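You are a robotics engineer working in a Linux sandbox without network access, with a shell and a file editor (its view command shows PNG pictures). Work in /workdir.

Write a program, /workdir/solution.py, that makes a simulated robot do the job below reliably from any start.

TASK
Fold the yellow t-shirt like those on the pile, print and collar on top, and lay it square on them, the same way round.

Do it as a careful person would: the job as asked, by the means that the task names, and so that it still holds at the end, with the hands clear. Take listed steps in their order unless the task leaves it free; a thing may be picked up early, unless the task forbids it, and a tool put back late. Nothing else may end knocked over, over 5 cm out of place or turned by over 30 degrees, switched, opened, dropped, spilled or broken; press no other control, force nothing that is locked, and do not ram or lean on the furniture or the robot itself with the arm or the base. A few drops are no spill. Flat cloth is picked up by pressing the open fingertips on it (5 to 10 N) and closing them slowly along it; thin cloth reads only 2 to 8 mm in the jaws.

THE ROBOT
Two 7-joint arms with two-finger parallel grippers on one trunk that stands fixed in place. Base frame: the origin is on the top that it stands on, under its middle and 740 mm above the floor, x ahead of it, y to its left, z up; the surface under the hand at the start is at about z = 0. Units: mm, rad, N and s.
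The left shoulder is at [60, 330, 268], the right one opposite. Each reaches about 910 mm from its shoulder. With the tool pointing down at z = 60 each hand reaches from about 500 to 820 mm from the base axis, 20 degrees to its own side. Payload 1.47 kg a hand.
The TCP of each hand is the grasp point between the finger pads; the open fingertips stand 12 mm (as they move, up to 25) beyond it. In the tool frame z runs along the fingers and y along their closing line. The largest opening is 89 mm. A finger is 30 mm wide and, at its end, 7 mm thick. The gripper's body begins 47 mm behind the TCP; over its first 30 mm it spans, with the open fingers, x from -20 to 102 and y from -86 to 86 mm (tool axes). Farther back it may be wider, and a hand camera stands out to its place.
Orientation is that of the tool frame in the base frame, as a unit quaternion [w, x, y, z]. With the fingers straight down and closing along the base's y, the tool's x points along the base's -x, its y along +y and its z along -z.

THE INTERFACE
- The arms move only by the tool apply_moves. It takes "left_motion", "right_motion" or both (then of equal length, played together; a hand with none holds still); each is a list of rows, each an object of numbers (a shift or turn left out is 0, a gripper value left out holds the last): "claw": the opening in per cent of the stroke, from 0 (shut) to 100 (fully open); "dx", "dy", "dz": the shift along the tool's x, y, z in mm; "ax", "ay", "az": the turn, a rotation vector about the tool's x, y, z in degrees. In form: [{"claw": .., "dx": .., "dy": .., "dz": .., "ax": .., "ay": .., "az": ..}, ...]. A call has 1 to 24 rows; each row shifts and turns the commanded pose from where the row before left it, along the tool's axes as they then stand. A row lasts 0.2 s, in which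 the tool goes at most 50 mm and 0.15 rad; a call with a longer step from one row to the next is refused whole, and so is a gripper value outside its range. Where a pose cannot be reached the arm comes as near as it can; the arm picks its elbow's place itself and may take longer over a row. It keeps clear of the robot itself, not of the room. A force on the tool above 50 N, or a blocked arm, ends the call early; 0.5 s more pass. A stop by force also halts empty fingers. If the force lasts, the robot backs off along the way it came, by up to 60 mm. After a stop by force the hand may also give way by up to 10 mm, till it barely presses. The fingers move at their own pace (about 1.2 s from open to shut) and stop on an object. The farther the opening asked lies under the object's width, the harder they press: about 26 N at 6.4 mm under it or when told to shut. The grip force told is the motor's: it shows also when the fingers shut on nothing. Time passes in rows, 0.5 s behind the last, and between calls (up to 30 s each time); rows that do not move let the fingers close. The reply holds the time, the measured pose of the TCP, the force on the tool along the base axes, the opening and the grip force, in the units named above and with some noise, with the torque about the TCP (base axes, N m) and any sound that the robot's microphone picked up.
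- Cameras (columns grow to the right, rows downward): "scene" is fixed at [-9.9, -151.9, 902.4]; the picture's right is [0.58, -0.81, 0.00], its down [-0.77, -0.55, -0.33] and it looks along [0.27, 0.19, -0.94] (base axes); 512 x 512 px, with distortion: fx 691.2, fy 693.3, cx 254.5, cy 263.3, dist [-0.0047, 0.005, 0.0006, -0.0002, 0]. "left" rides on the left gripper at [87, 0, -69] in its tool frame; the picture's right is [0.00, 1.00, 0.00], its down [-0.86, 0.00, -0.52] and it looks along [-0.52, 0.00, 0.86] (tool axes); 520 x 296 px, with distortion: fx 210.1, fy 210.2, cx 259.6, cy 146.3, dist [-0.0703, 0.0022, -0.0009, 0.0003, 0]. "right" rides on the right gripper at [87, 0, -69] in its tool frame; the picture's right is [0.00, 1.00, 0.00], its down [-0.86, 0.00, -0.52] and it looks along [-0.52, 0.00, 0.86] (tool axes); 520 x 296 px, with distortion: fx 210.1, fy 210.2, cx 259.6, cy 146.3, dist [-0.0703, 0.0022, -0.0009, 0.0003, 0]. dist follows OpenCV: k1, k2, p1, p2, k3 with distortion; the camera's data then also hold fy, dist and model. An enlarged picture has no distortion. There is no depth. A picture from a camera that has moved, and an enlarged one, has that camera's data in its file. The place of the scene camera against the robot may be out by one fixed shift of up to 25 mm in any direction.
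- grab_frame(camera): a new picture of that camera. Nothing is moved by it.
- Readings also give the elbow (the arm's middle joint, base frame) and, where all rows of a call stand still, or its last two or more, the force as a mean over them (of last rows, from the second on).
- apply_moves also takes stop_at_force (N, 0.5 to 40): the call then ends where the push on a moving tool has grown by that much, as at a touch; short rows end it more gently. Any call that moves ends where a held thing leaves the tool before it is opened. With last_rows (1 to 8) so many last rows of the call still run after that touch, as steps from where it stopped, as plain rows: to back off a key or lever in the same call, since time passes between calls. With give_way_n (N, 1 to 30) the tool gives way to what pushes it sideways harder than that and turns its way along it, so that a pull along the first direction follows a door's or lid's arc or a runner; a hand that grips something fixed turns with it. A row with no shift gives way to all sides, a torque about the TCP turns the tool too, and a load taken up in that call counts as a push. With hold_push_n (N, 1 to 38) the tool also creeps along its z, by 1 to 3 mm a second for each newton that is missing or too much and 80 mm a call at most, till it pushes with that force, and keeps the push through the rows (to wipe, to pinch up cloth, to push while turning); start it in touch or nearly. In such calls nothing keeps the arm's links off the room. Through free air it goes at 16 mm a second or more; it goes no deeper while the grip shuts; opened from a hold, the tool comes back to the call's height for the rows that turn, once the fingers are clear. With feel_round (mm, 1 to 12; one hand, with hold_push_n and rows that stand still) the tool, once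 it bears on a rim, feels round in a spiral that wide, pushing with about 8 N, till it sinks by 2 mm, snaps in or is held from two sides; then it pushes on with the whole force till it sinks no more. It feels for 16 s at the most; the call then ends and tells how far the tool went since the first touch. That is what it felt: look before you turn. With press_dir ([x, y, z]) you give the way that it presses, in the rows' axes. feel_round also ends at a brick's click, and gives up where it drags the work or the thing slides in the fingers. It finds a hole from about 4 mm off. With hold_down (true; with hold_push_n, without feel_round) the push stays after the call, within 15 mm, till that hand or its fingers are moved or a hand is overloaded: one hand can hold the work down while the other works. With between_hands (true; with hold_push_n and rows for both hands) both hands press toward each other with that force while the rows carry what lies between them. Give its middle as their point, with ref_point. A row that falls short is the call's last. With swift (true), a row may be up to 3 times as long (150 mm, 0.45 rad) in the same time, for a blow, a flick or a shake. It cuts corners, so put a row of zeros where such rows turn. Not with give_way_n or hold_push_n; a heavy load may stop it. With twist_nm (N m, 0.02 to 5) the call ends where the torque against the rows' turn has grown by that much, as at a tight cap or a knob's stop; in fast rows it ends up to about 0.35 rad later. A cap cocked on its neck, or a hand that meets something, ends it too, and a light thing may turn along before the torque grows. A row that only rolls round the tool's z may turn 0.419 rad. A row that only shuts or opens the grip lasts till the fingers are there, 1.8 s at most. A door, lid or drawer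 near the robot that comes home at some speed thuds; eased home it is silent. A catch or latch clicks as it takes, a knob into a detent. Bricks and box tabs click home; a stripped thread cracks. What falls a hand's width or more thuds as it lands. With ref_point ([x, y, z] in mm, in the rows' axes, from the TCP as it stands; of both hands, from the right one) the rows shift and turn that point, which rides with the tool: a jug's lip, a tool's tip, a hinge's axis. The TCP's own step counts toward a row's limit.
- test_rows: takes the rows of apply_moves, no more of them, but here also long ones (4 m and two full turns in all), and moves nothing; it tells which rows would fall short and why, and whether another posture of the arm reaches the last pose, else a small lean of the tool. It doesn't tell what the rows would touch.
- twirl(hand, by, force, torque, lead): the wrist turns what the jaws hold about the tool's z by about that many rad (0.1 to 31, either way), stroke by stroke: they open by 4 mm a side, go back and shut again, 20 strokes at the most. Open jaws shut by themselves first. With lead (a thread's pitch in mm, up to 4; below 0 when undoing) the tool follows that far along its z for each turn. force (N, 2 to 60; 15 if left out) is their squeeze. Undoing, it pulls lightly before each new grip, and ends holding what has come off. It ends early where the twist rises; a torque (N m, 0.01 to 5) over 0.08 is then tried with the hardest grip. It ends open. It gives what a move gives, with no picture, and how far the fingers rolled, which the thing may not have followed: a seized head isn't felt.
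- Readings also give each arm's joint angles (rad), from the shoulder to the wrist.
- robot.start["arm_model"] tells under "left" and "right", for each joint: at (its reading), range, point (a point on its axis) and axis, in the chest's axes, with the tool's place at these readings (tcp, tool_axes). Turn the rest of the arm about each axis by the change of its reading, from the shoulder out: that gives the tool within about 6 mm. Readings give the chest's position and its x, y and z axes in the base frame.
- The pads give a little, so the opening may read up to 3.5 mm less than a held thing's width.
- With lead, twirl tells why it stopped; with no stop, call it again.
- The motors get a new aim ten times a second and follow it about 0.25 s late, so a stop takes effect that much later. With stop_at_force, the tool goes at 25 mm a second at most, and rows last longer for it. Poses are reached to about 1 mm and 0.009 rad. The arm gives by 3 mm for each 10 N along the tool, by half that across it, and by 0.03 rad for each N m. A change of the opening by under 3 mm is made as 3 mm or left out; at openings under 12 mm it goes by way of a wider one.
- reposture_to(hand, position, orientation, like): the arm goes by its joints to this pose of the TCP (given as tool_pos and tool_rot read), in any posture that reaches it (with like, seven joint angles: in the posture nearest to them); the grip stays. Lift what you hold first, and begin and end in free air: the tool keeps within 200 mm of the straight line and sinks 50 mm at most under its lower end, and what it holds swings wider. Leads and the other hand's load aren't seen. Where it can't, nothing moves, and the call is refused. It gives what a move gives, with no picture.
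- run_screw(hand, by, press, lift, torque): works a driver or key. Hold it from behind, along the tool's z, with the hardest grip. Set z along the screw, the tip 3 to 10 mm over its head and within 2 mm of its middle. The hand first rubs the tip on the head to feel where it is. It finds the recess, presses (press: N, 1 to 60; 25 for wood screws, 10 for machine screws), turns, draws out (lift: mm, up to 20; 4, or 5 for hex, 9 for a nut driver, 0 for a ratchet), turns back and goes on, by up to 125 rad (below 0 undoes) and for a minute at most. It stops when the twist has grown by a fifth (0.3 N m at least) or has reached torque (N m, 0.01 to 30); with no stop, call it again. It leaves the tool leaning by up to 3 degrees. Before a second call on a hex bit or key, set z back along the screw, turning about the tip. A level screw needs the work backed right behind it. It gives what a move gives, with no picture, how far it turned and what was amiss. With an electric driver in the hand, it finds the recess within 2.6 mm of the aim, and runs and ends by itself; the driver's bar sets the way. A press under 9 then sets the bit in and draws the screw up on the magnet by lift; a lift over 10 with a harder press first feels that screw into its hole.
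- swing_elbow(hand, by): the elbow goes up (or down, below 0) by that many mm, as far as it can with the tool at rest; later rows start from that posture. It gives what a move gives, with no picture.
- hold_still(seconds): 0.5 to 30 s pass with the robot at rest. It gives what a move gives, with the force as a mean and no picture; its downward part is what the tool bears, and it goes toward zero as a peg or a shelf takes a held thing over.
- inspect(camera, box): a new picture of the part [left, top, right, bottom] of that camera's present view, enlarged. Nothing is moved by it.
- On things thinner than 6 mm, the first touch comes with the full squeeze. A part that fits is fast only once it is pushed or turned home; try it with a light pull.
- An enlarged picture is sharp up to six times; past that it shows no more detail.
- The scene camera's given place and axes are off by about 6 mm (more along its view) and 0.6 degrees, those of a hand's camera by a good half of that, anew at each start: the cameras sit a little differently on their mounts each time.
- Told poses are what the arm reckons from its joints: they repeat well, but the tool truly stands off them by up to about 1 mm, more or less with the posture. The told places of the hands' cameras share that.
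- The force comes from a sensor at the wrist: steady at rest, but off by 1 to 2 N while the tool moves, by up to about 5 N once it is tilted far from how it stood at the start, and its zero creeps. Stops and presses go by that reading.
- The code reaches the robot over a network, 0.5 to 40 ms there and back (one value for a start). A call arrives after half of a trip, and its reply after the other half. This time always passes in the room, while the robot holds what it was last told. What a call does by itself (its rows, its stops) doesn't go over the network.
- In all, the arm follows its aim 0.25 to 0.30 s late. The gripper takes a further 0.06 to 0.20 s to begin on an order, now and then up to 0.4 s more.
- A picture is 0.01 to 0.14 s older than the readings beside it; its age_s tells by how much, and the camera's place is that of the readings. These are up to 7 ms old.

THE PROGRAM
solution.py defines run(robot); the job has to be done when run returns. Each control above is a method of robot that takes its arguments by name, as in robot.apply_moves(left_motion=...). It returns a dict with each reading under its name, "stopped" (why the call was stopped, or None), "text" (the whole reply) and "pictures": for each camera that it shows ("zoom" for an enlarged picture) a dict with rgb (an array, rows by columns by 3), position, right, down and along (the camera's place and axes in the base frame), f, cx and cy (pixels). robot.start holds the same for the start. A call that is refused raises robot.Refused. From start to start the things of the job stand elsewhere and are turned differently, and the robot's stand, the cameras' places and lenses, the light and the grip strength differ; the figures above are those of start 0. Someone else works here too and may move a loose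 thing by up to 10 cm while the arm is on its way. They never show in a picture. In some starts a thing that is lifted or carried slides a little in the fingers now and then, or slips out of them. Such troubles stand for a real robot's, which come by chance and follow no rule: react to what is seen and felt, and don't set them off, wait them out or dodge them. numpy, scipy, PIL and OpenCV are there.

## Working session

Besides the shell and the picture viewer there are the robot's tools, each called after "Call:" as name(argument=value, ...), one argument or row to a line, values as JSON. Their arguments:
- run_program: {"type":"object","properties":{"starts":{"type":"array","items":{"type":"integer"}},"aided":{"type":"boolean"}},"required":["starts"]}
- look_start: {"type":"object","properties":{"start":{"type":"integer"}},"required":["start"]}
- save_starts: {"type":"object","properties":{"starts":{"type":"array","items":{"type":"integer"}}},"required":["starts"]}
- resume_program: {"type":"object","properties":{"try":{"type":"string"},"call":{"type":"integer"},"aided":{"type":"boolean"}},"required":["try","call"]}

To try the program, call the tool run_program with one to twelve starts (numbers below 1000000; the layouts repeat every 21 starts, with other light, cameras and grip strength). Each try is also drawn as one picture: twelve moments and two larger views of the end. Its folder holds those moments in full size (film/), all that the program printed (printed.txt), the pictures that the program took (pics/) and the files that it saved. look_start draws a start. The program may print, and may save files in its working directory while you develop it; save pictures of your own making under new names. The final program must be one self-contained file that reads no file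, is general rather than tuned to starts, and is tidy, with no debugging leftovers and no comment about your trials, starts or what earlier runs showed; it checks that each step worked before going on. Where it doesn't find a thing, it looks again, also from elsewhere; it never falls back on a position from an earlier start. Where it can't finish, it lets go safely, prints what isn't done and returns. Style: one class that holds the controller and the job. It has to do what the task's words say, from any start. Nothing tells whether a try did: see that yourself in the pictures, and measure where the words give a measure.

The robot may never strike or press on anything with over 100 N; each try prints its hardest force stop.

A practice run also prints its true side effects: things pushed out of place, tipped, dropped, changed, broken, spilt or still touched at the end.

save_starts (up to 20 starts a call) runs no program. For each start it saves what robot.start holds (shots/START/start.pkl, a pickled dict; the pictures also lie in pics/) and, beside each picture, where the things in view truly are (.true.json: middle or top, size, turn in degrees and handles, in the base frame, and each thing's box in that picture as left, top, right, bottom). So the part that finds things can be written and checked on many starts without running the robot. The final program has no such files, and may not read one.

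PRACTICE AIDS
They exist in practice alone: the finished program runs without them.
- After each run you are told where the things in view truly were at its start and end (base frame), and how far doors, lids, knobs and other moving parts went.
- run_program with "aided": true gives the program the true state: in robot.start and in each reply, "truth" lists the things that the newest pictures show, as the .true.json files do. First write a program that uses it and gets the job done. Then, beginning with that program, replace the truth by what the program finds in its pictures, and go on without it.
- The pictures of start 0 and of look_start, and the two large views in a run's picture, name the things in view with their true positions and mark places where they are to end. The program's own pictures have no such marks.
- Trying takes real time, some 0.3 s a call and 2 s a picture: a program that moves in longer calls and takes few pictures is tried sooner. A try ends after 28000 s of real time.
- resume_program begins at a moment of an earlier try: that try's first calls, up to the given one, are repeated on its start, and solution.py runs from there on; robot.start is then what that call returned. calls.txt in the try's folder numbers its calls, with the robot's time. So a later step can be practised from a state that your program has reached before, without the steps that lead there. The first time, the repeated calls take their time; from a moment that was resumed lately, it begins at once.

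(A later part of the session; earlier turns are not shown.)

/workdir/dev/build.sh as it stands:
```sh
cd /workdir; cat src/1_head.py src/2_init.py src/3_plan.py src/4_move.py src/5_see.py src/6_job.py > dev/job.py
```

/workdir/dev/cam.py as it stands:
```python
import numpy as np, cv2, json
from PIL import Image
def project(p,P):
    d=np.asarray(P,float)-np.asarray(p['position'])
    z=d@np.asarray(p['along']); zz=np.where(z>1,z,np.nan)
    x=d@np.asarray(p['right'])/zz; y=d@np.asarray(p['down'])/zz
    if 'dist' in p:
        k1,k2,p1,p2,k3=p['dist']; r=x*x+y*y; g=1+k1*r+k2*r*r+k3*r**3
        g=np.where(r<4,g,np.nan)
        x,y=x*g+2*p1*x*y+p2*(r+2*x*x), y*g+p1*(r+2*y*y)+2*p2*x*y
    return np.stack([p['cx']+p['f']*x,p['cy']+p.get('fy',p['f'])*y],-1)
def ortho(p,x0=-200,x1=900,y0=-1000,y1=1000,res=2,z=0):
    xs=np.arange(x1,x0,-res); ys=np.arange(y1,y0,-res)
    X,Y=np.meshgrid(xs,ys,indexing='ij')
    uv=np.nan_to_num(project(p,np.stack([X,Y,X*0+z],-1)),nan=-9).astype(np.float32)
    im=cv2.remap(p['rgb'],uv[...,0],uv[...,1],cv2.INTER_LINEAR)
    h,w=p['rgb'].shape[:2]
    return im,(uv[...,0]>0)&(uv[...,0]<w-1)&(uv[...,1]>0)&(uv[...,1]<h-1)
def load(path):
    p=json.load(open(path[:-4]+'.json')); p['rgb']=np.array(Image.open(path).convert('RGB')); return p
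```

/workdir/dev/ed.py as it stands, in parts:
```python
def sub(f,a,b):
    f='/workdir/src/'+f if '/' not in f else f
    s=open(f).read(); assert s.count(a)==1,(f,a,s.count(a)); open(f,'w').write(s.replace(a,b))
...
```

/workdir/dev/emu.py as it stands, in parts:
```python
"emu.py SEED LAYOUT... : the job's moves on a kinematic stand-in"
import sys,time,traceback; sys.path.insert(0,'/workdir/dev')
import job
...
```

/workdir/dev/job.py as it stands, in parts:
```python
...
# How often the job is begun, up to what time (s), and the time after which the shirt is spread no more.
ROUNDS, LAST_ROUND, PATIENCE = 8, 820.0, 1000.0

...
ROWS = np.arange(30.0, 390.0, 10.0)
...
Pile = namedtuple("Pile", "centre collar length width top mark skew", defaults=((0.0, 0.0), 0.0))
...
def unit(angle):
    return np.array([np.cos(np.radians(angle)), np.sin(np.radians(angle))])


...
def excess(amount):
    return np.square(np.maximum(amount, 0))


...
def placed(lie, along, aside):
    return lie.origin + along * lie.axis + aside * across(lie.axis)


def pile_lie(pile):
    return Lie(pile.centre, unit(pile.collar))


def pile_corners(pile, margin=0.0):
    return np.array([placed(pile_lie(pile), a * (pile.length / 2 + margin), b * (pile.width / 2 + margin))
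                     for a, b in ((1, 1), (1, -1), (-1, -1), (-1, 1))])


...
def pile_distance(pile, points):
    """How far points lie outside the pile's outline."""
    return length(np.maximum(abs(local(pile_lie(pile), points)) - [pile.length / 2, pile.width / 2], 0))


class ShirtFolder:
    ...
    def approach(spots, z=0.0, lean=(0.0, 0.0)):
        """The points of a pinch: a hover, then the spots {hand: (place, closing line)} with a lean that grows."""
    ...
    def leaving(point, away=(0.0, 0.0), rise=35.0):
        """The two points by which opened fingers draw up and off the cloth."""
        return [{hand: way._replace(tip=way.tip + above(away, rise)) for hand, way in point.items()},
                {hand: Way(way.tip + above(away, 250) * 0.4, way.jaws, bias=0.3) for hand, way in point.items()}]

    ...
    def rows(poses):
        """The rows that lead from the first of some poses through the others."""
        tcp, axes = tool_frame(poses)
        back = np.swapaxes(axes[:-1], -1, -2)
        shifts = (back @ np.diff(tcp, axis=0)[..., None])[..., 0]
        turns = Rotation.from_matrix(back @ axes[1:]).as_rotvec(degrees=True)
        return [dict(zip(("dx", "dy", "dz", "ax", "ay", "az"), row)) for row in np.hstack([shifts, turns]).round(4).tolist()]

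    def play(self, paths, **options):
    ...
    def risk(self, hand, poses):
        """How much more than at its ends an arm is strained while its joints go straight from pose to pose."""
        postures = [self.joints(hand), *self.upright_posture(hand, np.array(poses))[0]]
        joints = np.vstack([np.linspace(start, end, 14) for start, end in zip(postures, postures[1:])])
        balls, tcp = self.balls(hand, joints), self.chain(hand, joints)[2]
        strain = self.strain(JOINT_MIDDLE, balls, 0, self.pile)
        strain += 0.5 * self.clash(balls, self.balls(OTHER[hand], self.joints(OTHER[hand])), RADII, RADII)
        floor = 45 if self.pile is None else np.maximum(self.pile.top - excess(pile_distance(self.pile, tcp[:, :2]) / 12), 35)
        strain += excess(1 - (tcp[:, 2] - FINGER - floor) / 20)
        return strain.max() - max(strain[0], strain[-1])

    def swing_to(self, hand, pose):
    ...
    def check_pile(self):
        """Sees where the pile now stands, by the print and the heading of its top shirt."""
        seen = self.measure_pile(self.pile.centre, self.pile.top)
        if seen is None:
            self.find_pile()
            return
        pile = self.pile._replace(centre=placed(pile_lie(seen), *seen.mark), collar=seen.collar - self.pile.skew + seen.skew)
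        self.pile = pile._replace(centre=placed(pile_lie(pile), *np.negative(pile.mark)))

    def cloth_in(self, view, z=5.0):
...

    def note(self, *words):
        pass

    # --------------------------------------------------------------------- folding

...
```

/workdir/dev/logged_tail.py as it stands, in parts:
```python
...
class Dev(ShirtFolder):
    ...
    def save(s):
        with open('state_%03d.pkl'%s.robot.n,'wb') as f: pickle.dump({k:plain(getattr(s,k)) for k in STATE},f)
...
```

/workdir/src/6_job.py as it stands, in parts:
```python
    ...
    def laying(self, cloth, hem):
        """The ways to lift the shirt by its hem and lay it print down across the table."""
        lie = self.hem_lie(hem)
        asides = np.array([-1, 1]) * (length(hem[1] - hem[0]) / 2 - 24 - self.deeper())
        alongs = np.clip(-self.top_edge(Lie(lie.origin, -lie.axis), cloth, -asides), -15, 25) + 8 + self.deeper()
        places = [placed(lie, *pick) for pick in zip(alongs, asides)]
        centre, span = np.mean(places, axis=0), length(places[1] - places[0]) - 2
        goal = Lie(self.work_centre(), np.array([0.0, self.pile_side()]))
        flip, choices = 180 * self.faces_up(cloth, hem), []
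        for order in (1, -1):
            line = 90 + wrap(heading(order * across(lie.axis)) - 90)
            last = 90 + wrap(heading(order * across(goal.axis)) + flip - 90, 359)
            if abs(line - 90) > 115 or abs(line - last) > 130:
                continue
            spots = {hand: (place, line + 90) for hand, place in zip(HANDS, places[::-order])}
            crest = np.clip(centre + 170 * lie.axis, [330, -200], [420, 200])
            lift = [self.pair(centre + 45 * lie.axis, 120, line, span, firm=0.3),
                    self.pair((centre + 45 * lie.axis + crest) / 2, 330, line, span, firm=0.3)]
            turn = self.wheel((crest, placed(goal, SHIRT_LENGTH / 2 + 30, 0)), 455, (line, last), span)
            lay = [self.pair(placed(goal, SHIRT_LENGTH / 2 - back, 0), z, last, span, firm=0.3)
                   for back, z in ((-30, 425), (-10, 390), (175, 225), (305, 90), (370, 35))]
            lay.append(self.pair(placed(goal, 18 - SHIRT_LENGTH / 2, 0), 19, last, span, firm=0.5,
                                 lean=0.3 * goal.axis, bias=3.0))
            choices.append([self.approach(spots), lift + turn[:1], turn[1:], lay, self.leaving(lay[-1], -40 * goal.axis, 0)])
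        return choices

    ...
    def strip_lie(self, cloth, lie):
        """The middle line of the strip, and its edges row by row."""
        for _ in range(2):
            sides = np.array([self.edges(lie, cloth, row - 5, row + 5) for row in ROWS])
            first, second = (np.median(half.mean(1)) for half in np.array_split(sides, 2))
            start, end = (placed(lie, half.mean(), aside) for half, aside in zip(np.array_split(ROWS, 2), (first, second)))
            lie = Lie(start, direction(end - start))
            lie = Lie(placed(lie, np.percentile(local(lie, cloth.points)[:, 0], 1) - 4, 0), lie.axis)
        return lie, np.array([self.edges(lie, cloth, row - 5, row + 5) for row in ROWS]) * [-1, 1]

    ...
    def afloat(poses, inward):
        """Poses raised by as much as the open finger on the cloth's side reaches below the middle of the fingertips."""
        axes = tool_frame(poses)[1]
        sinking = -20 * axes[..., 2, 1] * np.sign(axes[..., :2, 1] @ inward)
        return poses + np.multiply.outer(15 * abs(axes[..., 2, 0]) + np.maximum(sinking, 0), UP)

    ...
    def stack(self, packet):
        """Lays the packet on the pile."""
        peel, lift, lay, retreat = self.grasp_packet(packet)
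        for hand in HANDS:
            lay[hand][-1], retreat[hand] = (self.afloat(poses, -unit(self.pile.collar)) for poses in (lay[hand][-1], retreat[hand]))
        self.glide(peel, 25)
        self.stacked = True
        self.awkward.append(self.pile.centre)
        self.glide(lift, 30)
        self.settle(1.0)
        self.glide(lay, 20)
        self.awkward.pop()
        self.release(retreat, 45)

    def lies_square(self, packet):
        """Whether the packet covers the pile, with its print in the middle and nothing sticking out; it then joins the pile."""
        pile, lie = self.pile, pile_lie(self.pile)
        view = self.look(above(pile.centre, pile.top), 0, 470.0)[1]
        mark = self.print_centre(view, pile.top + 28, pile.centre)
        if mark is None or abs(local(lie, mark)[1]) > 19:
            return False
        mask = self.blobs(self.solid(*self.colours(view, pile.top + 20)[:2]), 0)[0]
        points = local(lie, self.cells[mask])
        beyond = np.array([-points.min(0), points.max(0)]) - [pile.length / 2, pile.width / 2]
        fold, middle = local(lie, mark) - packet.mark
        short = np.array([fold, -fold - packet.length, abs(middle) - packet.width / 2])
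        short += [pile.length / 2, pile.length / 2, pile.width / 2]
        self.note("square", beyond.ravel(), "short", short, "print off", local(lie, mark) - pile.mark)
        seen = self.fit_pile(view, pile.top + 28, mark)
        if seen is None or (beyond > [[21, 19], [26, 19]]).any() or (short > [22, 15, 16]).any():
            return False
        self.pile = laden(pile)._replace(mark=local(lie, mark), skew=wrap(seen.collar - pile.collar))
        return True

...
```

View /workdir/tmp/a.png

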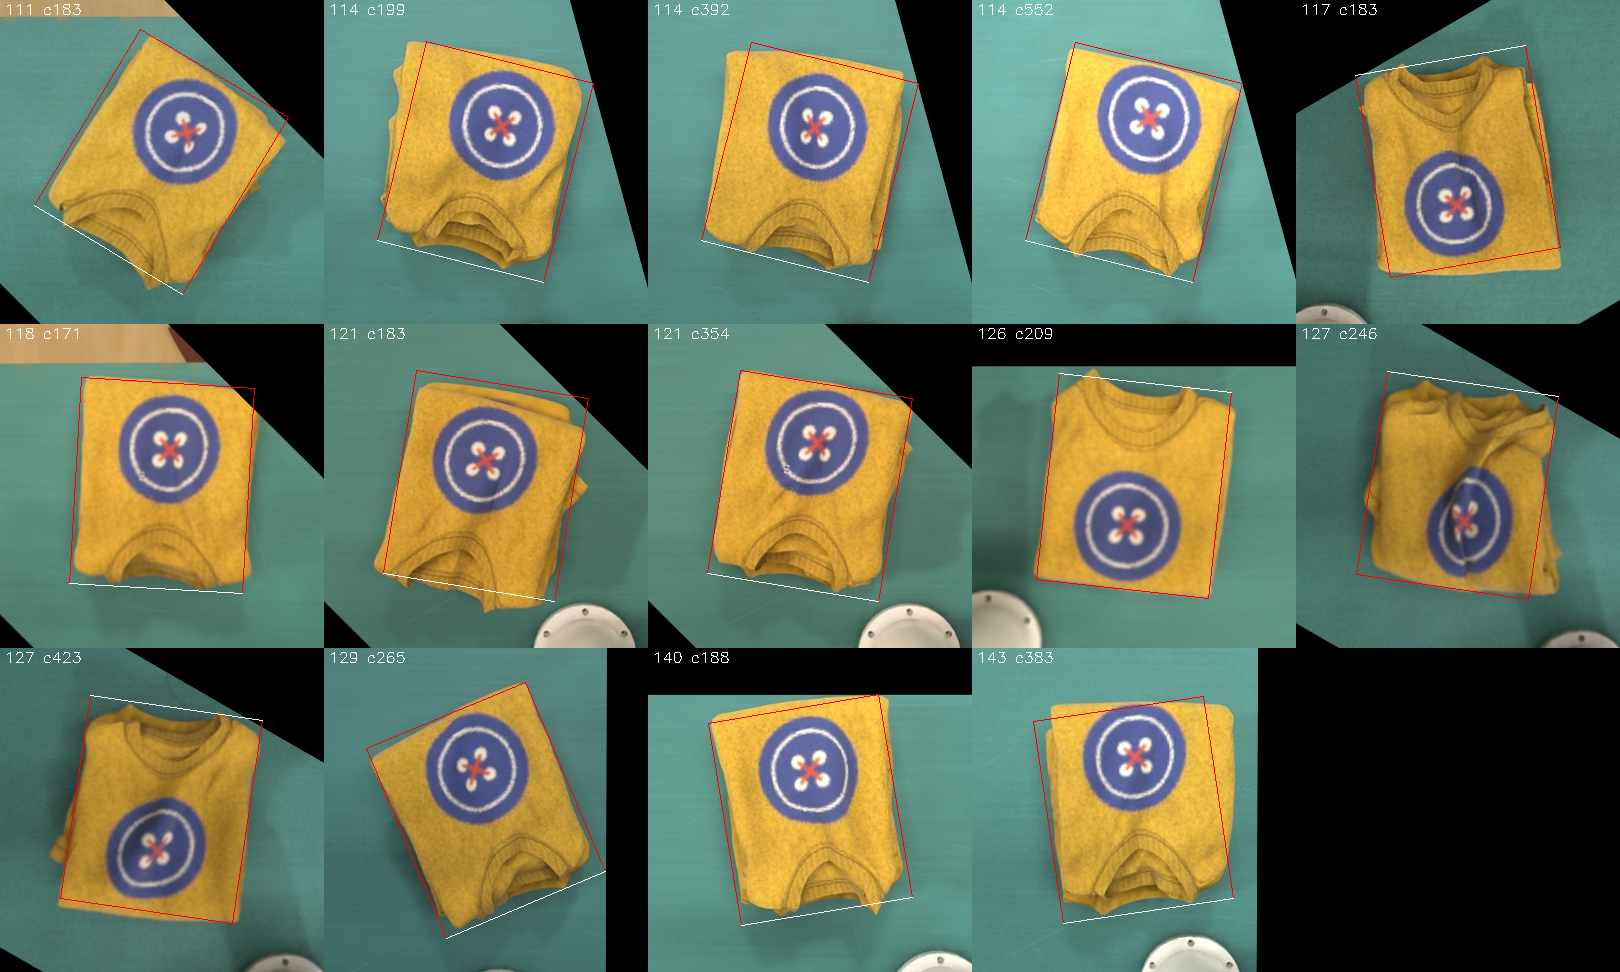

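```bash
cd /workdir; for s in runs/053_start*; do tail -1 $s/log.txt; done | tr '\n' ' '; echo; cat > dev/final.py <<'E'
import re,sys,ast
s=open('/workdir/dev/job.py').read()
s=s.replace('''    def note(self, *words):
        pass

''','')
s=re.sub(r'(?m)^ *self\.note\(.*\)\n','',s)
s=s.replace('\n\n\n\n','\n\n\n')
if len(sys.argv)>1: s=s.replace('8, 820.0, 1000.0',sys.argv[1])
open('/workdir/solution.py','w').write(s)
t=ast.parse(s)
for f in ast.walk(t):
    if isinstance(f,ast.FunctionDef):
        st={n.id for n in ast.walk(f) if isinstance(n,ast.Name) and isinstance(n.ctx,ast.Store)}|{a.arg for a in f.args.args}
        ld={n.id for n in ast.walk(f) if isinstance(n,ast.Name) and isinstance(n.ctx,ast.Load)}
        if st-ld-{'_','self'}: print('unused in',f.name,st-ld-{'_','self'})
for w in set(re.findall(r'\b[A-Z_]{3,}\b',s))|set(re.findall(r'def (\w+)',s)):
    if len(re.findall(r'\b'+w+r'\b',s))<2: print('once',w)
print(len(s.split('\n')),'lines, longest',max(map(len,s.split('\n'))), 'note' in s, 'open(' in s)
E
python dev/final.py; grep -n "^ *#" solution.py | cut -c1-150; grep -n "print(" solution.py; awk 'length>122{print FILENAME":"NR": "length}' solution.py
```

```text
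[1688s t=387 c191] END [4698s t=1170 c574] END [1506s t=367 c191] END [1619s t=378 c193] END [3036s t=710 c355] END [1796s t=444 c217] END [3648s t=962 c451] END [2291s t=512 c266] END [1593s t=344 c189] END [3599s t=838 c384] END 
once __init__
once RETR_EXTERNAL
once INTER_LINEAR
once CHAIN_APPROX_NONE
once ZYX
1724 lines, longest 132 False False
21:# The arms. The left one counts joints 1, 3, 5 and 7 the other way round.
33:# Balls that cover an arm: link, centre in that link's axes, radius.
43:# Upright things on the table (x, y, radius, height), how far the arms may swing, and the least x of a pinch.
47:# The distance from a shoulder at which a hand is at ease.
50:# The tool orientations among which a path is chosen.
55:# Strains: what is sought in placing the pile, what will do there, what a tilt or a drift may bring,
56:# what a plan may have, and where a move is given up.
59:# Sights from which a hand's camera is calibrated: its way aside from the print, its height, yaw and pitch.
63:# The grid on which pictures are laid flat.
68:# About how high the pile is.
71:# The shirt: its length, the width of its body, and the cloth that a fold's bend takes up.
75:# How often the job is begun, up to what time (s), and the time after which the shirt is spread no more.
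78:# The pile is pushed by whole steps. Ways to push it: camera behind or not, lean, way off the middle, cost.
83:# What the jaws read at least on any cloth, on a sound hold, and on all layers of the folded shirt.
86:# Where along the folded strip its edges are measured.
89:# A point of a route: the fingertips' place, the heading of the closing line and
90:# the horizontal direction of the fingers, each with its weight. A firm closing
91:# line (1 or more) is also kept level, or rises in the direction of the fingers.
212:    # ------------------------------------------------------------------ kinematics
273:    # -------------------------------------------------------------------- planning
471:    # ---------------------------------------------------------------------- moving
735:    # ---------------------------------------------------------------------- seeing
959:    # ---------------------------------------------------------------------- shapes
1037:    # ------------------------------------------------------------ room on the table
1070:    # ------------------------------------------------------------------- spreading
1256:    # --------------------------------------------------------------------- folding
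1512:    # ------------------------------------------------------------ sliding the pile
1677:    # --------------------------------------------------------------------- the job
1719:        print("Not done: " + "; ".join(map(str, undone)) if undone else "The shirt lies folded on the pile.")
solution.py:496: 125
solution.py:590: 126
solution.py:919: 125
solution.py:1159: 125
solution.py:1327: 123
solution.py:1471: 132
solution.py:1482: 128
```

```bash
cd /workdir; python - <<'E'
import sys; sys.path.insert(0,'dev')
from ed import *
sub('4_move.py','''        return [dict(zip(("dx", "dy", "dz", "ax", "ay", "az"), row)) for row in np.hstack([shifts, turns]).round(4).tolist()]
''','''        steps = np.hstack([shifts, turns]).round(4).tolist()
        return [dict(zip(("dx", "dy", "dz", "ax", "ay", "az"), step)) for step in steps]
''')
sub('4_move.py','''        floor = 45 if self.pile is None else np.maximum(self.pile.top - excess(pile_distance(self.pile, tcp[:, :2]) / 12), 35)
''','''        floor = 45
        if self.pile is not None:
            floor = np.maximum(self.pile.top - excess(pile_distance(self.pile, tcp[:, :2]) / 12), 35)
''')
sub('5_see.py','''        pile = self.pile._replace(centre=placed(pile_lie(seen), *seen.mark), collar=seen.collar - self.pile.skew + seen.skew)
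''','''        pile = self.pile._replace(centre=placed(pile_lie(seen), *seen.mark),
                                  collar=seen.collar - self.pile.skew + seen.skew)
''')
sub('6_job.py','''            choices.append([self.approach(spots), lift + turn[:1], turn[1:], lay, self.leaving(lay[-1], -40 * goal.axis, 0)])
''','''            retreat = self.leaving(lay[-1], -40 * goal.axis, 0)
            choices.append([self.approach(spots), lift + turn[:1], turn[1:], lay, retreat])
''')
sub('6_job.py','''            start, end = (placed(lie, half.mean(), aside) for half, aside in zip(np.array_split(ROWS, 2), (first, second)))
''','''            start, end = (placed(lie, half.mean(), aside)
                          for half, aside in zip(np.array_split(ROWS, 2), (first, second)))
''')
sub('6_job.py','''        """Poses raised by as much as the open finger on the cloth's side reaches below the middle of the fingertips."""
''','''        """Poses raised by as much as the open finger on the cloth's side reaches below the fingertips' middle."""
''')
sub('6_job.py','''            lay[hand][-1], retreat[hand] = (self.afloat(poses, -unit(self.pile.collar)) for poses in (lay[hand][-1], retreat[hand]))
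''','''            lay[hand][-1] = self.afloat(lay[hand][-1], -unit(self.pile.collar))
            retreat[hand] = self.afloat(retreat[hand], -unit(self.pile.collar))
''')
sub('6_job.py','''        """Whether the packet covers the pile, with its print in the middle and nothing sticking out; it then joins the pile."""
''','''        """Whether the packet covers the pile, its print in the middle and nothing sticking out. If so, it joins the pile."""
''')
E
bash dev/build.sh; python dev/final.py '8, 580.0, 740.0'; export OMP_NUM_THREADS=1; mkdir -p tmp/fin; cp solution.py tmp/fin/job.py; sed "s#sys.path.insert(0,'/workdir/dev')#sys.path[:0]=['/workdir/tmp/fin','/workdir/dev']#" dev/emu.py > tmp/fin/emu.py; (python tmp/fin/emu.py -1 0 > tmp/o1.txt 2>&1 & python tmp/fin/emu.py 2 5 > tmp/o2.txt 2>&1; wait); cat tmp/o1.txt tmp/o2.txt | cut -c1-300; grep -n "PATIENCE =" solution.py; diff <(cat tmp/src_053/*.py) solution.py | grep -c '^[<>]'
```

```text
once ZYX
once RETR_EXTERNAL
once INTER_LINEAR
once __init__
once CHAIN_APPROX_NONE
1731 lines, longest 125 False False
== 0 room fold:5/0.04 fold:9/0.28 halve:15/0.11 [r>[ 287 -223]] [l>[ 347 -229]] bring:12/0.14 stack:26/0.14 [l>[ 326 -428]] [r>[ 266 -422]] return 39s
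== 5 [r>[403 301]] [r>[363 370]] room:7/0.00 trail:1/0.00 trail:1/0.00 spread:2/0.00 spread2:2/0.00 spread2:3/0.04 lay:7/0.02 lay:9/0.03 relay:7/0.03 respread:3/0.00 fold:6/0.16 fold:5/0.03 halve:12/0.04 bring:7/0.03 stack:35/0.08 [l>[403 301]] [l>[333 261]] return 27s
76:ROUNDS, LAST_ROUND, PATIENCE = 8, 580.0, 740.0
38
```

Call:
run_program(
  starts=[109,110],
)

```text
start 109: the program ran to its end; ended at 455 s after 236 calls; force stops 0; side effects: none; picture: runs/054_start109/film.png
truly, at the start (base frame, mm): yellow t-shirt middle [306.0, -7.0, 26.0], its own corners (two of the hem, then the upper outer ends) [[288.0, -4.0, 1.0], [331.0, -55.0, 1.0], [358.0, -87.0, 5.0], [229.0, 54.0, 1.0]], the middle of its top edge [326.0, -121.0, 1.0], 24% lying open; folded yellow t-shirt middle [351.0, 310.0, 52.0], turned 89.0 degrees; folded yellow t-shirt middle [344.0, 305.0, 31.0], turned 90.0 degrees; folded yellow t-shirt middle [351.0, 314.0, 10.0], turned 88.0 degrees
truly, at the end (base frame, mm): yellow t-shirt middle [370.0, 313.0, 77.0], its own corners (two of the hem, then the upper outer ends) [[282.0, 271.0, 71.0], [268.0, 354.0, 77.0], [392.0, 335.0, 76.0], [374.0, 245.0, 78.0]], the middle of its top edge [264.0, 319.0, 67.0], 26% lying open; folded yellow t-shirt middle [351.0, 310.0, 52.0], turned 89.0 degrees; folded yellow t-shirt middle [344.0, 306.0, 31.0], turned 90.0 degrees; folded yellow t-shirt middle [351.0, 314.0, 10.0], turned 88.0 degrees
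The shirt lies folded on the pile.

start 110: the program ran to its end; ended at 830 s after 408 calls; force stops 0; side effects: none; picture: runs/054_start110/film.png
truly, at the start (base frame, mm): yellow t-shirt middle [321.0, -74.0, 26.0], its own corners (two of the hem, then the upper outer ends) [[305.0, -64.0, 1.0], [327.0, -127.0, 1.0], [342.0, -166.0, 5.0], [270.0, 11.0, 1.0]], the middle of its top edge [300.0, -187.0, 1.0], 24% lying open; folded yellow t-shirt middle [326.0, 253.0, 52.0], turned 120.0 degrees; folded yellow t-shirt middle [325.0, 251.0, 31.0], turned 121.0 degrees; folded yellow t-shirt middle [326.0, 259.0, 10.0], turned 119.0 degrees
truly, at the end (base frame, mm): yellow t-shirt middle [335.0, 263.0, 77.0], its own corners (two of the hem, then the upper outer ends) [[255.0, 182.0, 73.0], [244.0, 239.0, 68.0], [308.0, 305.0, 71.0], [388.0, 223.0, 71.0]], the middle of its top edge [263.0, 210.0, 71.0], 26% lying open; folded yellow t-shirt middle [328.0, 262.0, 52.0], turned 122.0 degrees; folded yellow t-shirt middle [327.0, 259.0, 31.0], turned 123.0 degrees; folded yellow t-shirt middle [326.0, 263.0, 10.0], turned 122.0 degrees
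The shirt lies folded on the pile.
```

```bash
cd /workdir; ls runs/054_start109/pics | tail -4; ls runs/054_start110/pics | tail -12; python - <<'E'
from PIL import Image
import glob
ims=[Image.open(f'runs/054_start{s}/film.png').convert('RGB') for s in (109,110)]
print([i.size for i in ims])
E
```

```text
274_left.json
274_left.png
275_zoom.json
275_zoom.png
430_left.json
430_left.png
431_zoom.json
431_zoom.png
451_left.json
451_left.png
452_zoom.json
452_zoom.png
458_left.json
458_left.png
459_zoom.json
459_zoom.png
[(1280, 1000), (1280, 1000)]
```

View /workdir/runs/054_start109/film.png

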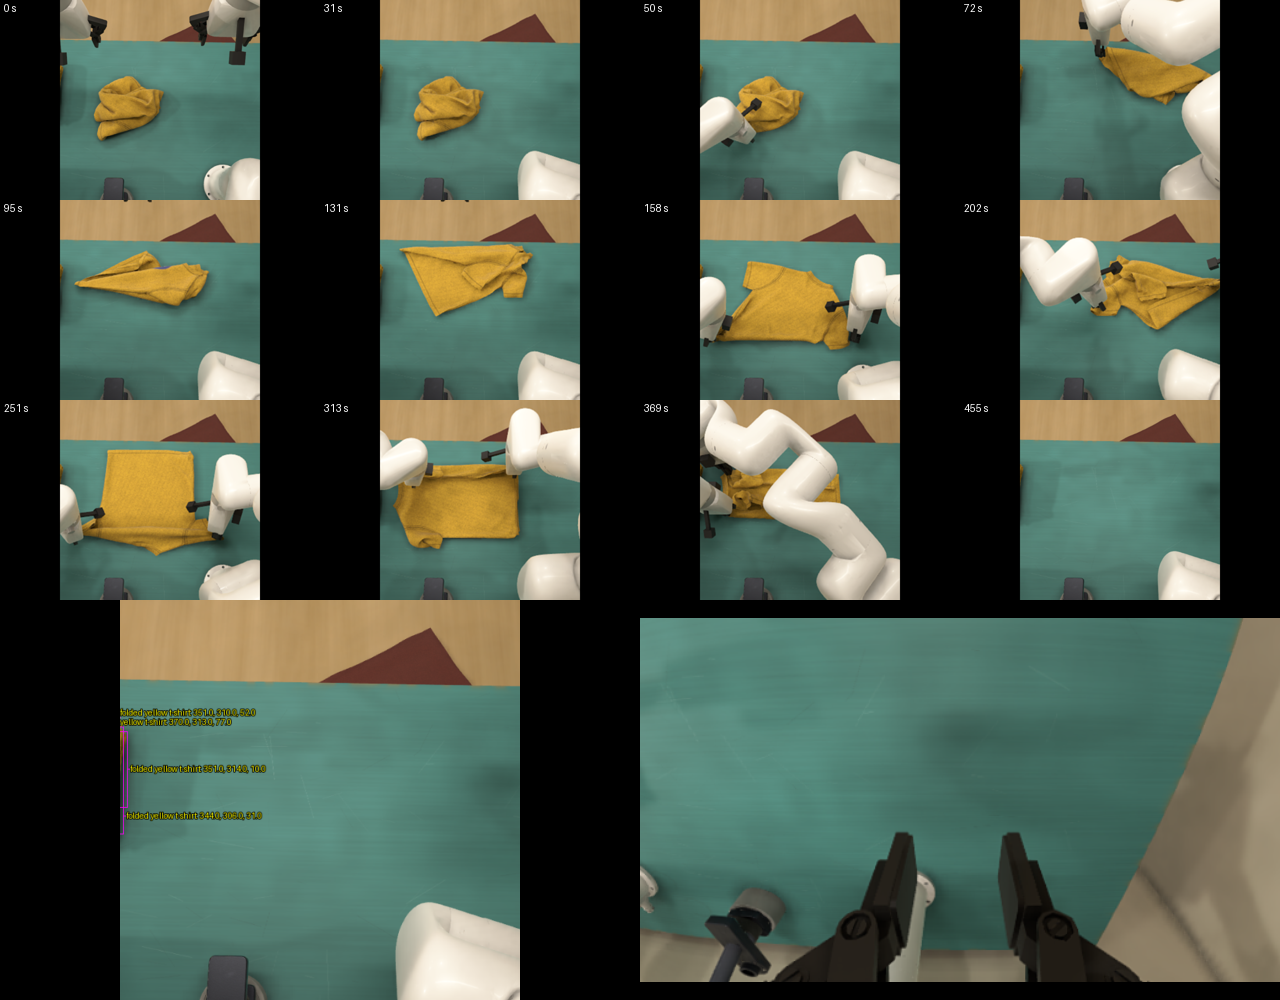

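View /workdir/runs/054_start110/film.png

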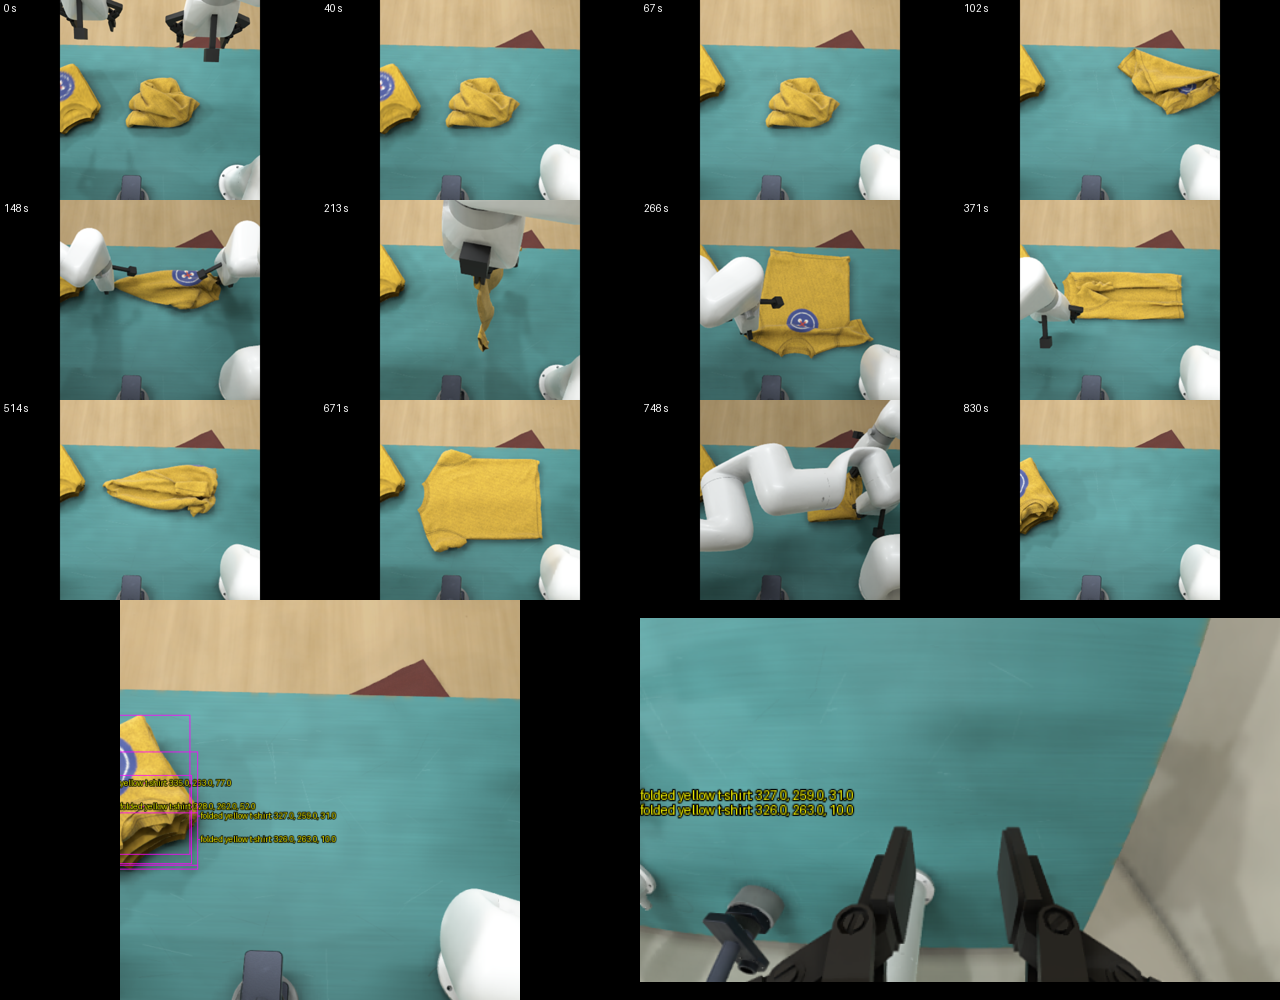

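```bash
cd /workdir; python - <<'E'
import sys,json,glob; sys.path.insert(0,'dev')
from job import *
from cam import ortho
from PIL import Image
ims=[]
for s,n,c,t in ((109,'275',(351,310),89),(110,'459',(328,262),122)):
    d=json.load(open(f'runs/054_start{s}/pics/{n}_zoom.json')); d['rgb']=np.array(Image.open(f'runs/054_start{s}/pics/{n}_zoom.png').convert('RGB'))
    box=(c[0]-190,c[0]+190,c[1]-190,c[1]+190); res=.65
    try: im=ortho(d,*box,res,80)[0].copy()
    except Exception as e: print(e,d.keys()); raise
    p=Pile(np.array(c,float),t+90,229,189,60)
    pts=np.array([[(box[3]-q[1])/res,(box[1]-q[0])/res] for q in pile_corners(p)]).astype(np.int32)
    cv2.polylines(im,[pts],True,(255,0,0),1); ims.append(im)
Image.fromarray(np.hstack(ims)).save('tmp/a.png')
E
grep -H "slipped\|missed\|no room\|fell short\|free way\|cannot" runs/053*/log.txt | cut -c1-140; grep -h "MISHAP" runs/053*/log.txt | cut -d' ' -f4- | sort | uniq -c; grep -il "thud" runs/053*/moves.txt
```

```text
      5 MISHAP the shirt does not lie square on the pile
      1 MISHAP the sides did not fold evenly
```

View /workdir/tmp/a.png

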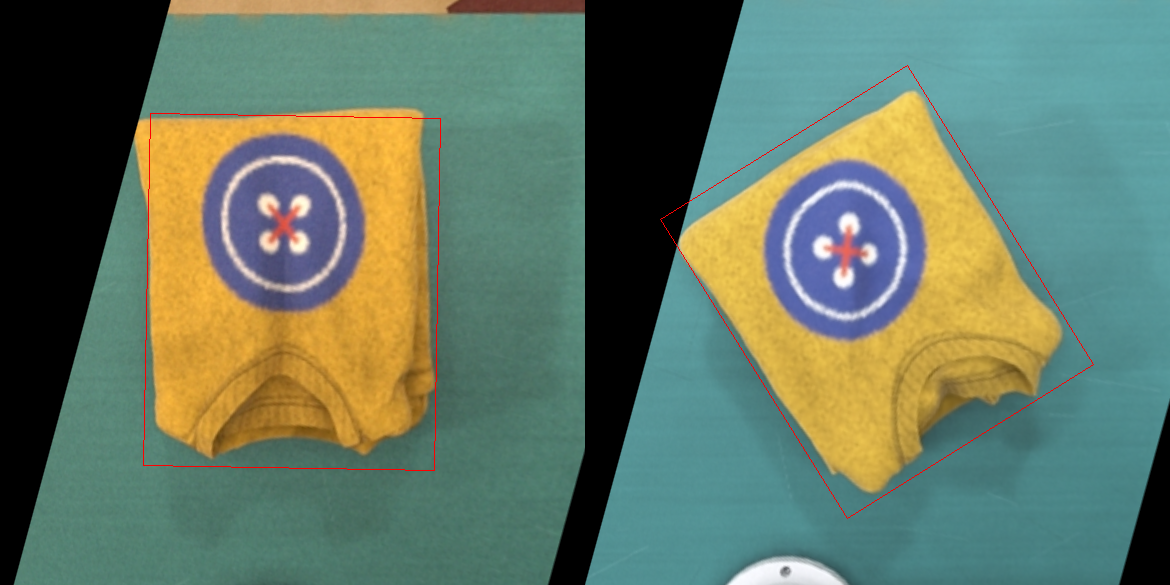

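```bash
cd /workdir; cp solution.py tmp/tested_054.py; python dev/final.py '8, 1800.0, 2000.0' | tail -1; diff tmp/tested_054.py solution.py; python -c "import solution; print(solution.run, solution.PATIENCE)"; grep -nE "open\(|pickle|truth|note|import os" solution.py
```

```text
1731 lines, longest 125 False False
76c76
< ROUNDS, LAST_ROUND, PATIENCE = 8, 580.0, 740.0
---
> ROUNDS, LAST_ROUND, PATIENCE = 8, 1800.0, 2000.0
<function run at 0x7f993d501e40> 2000.0
```

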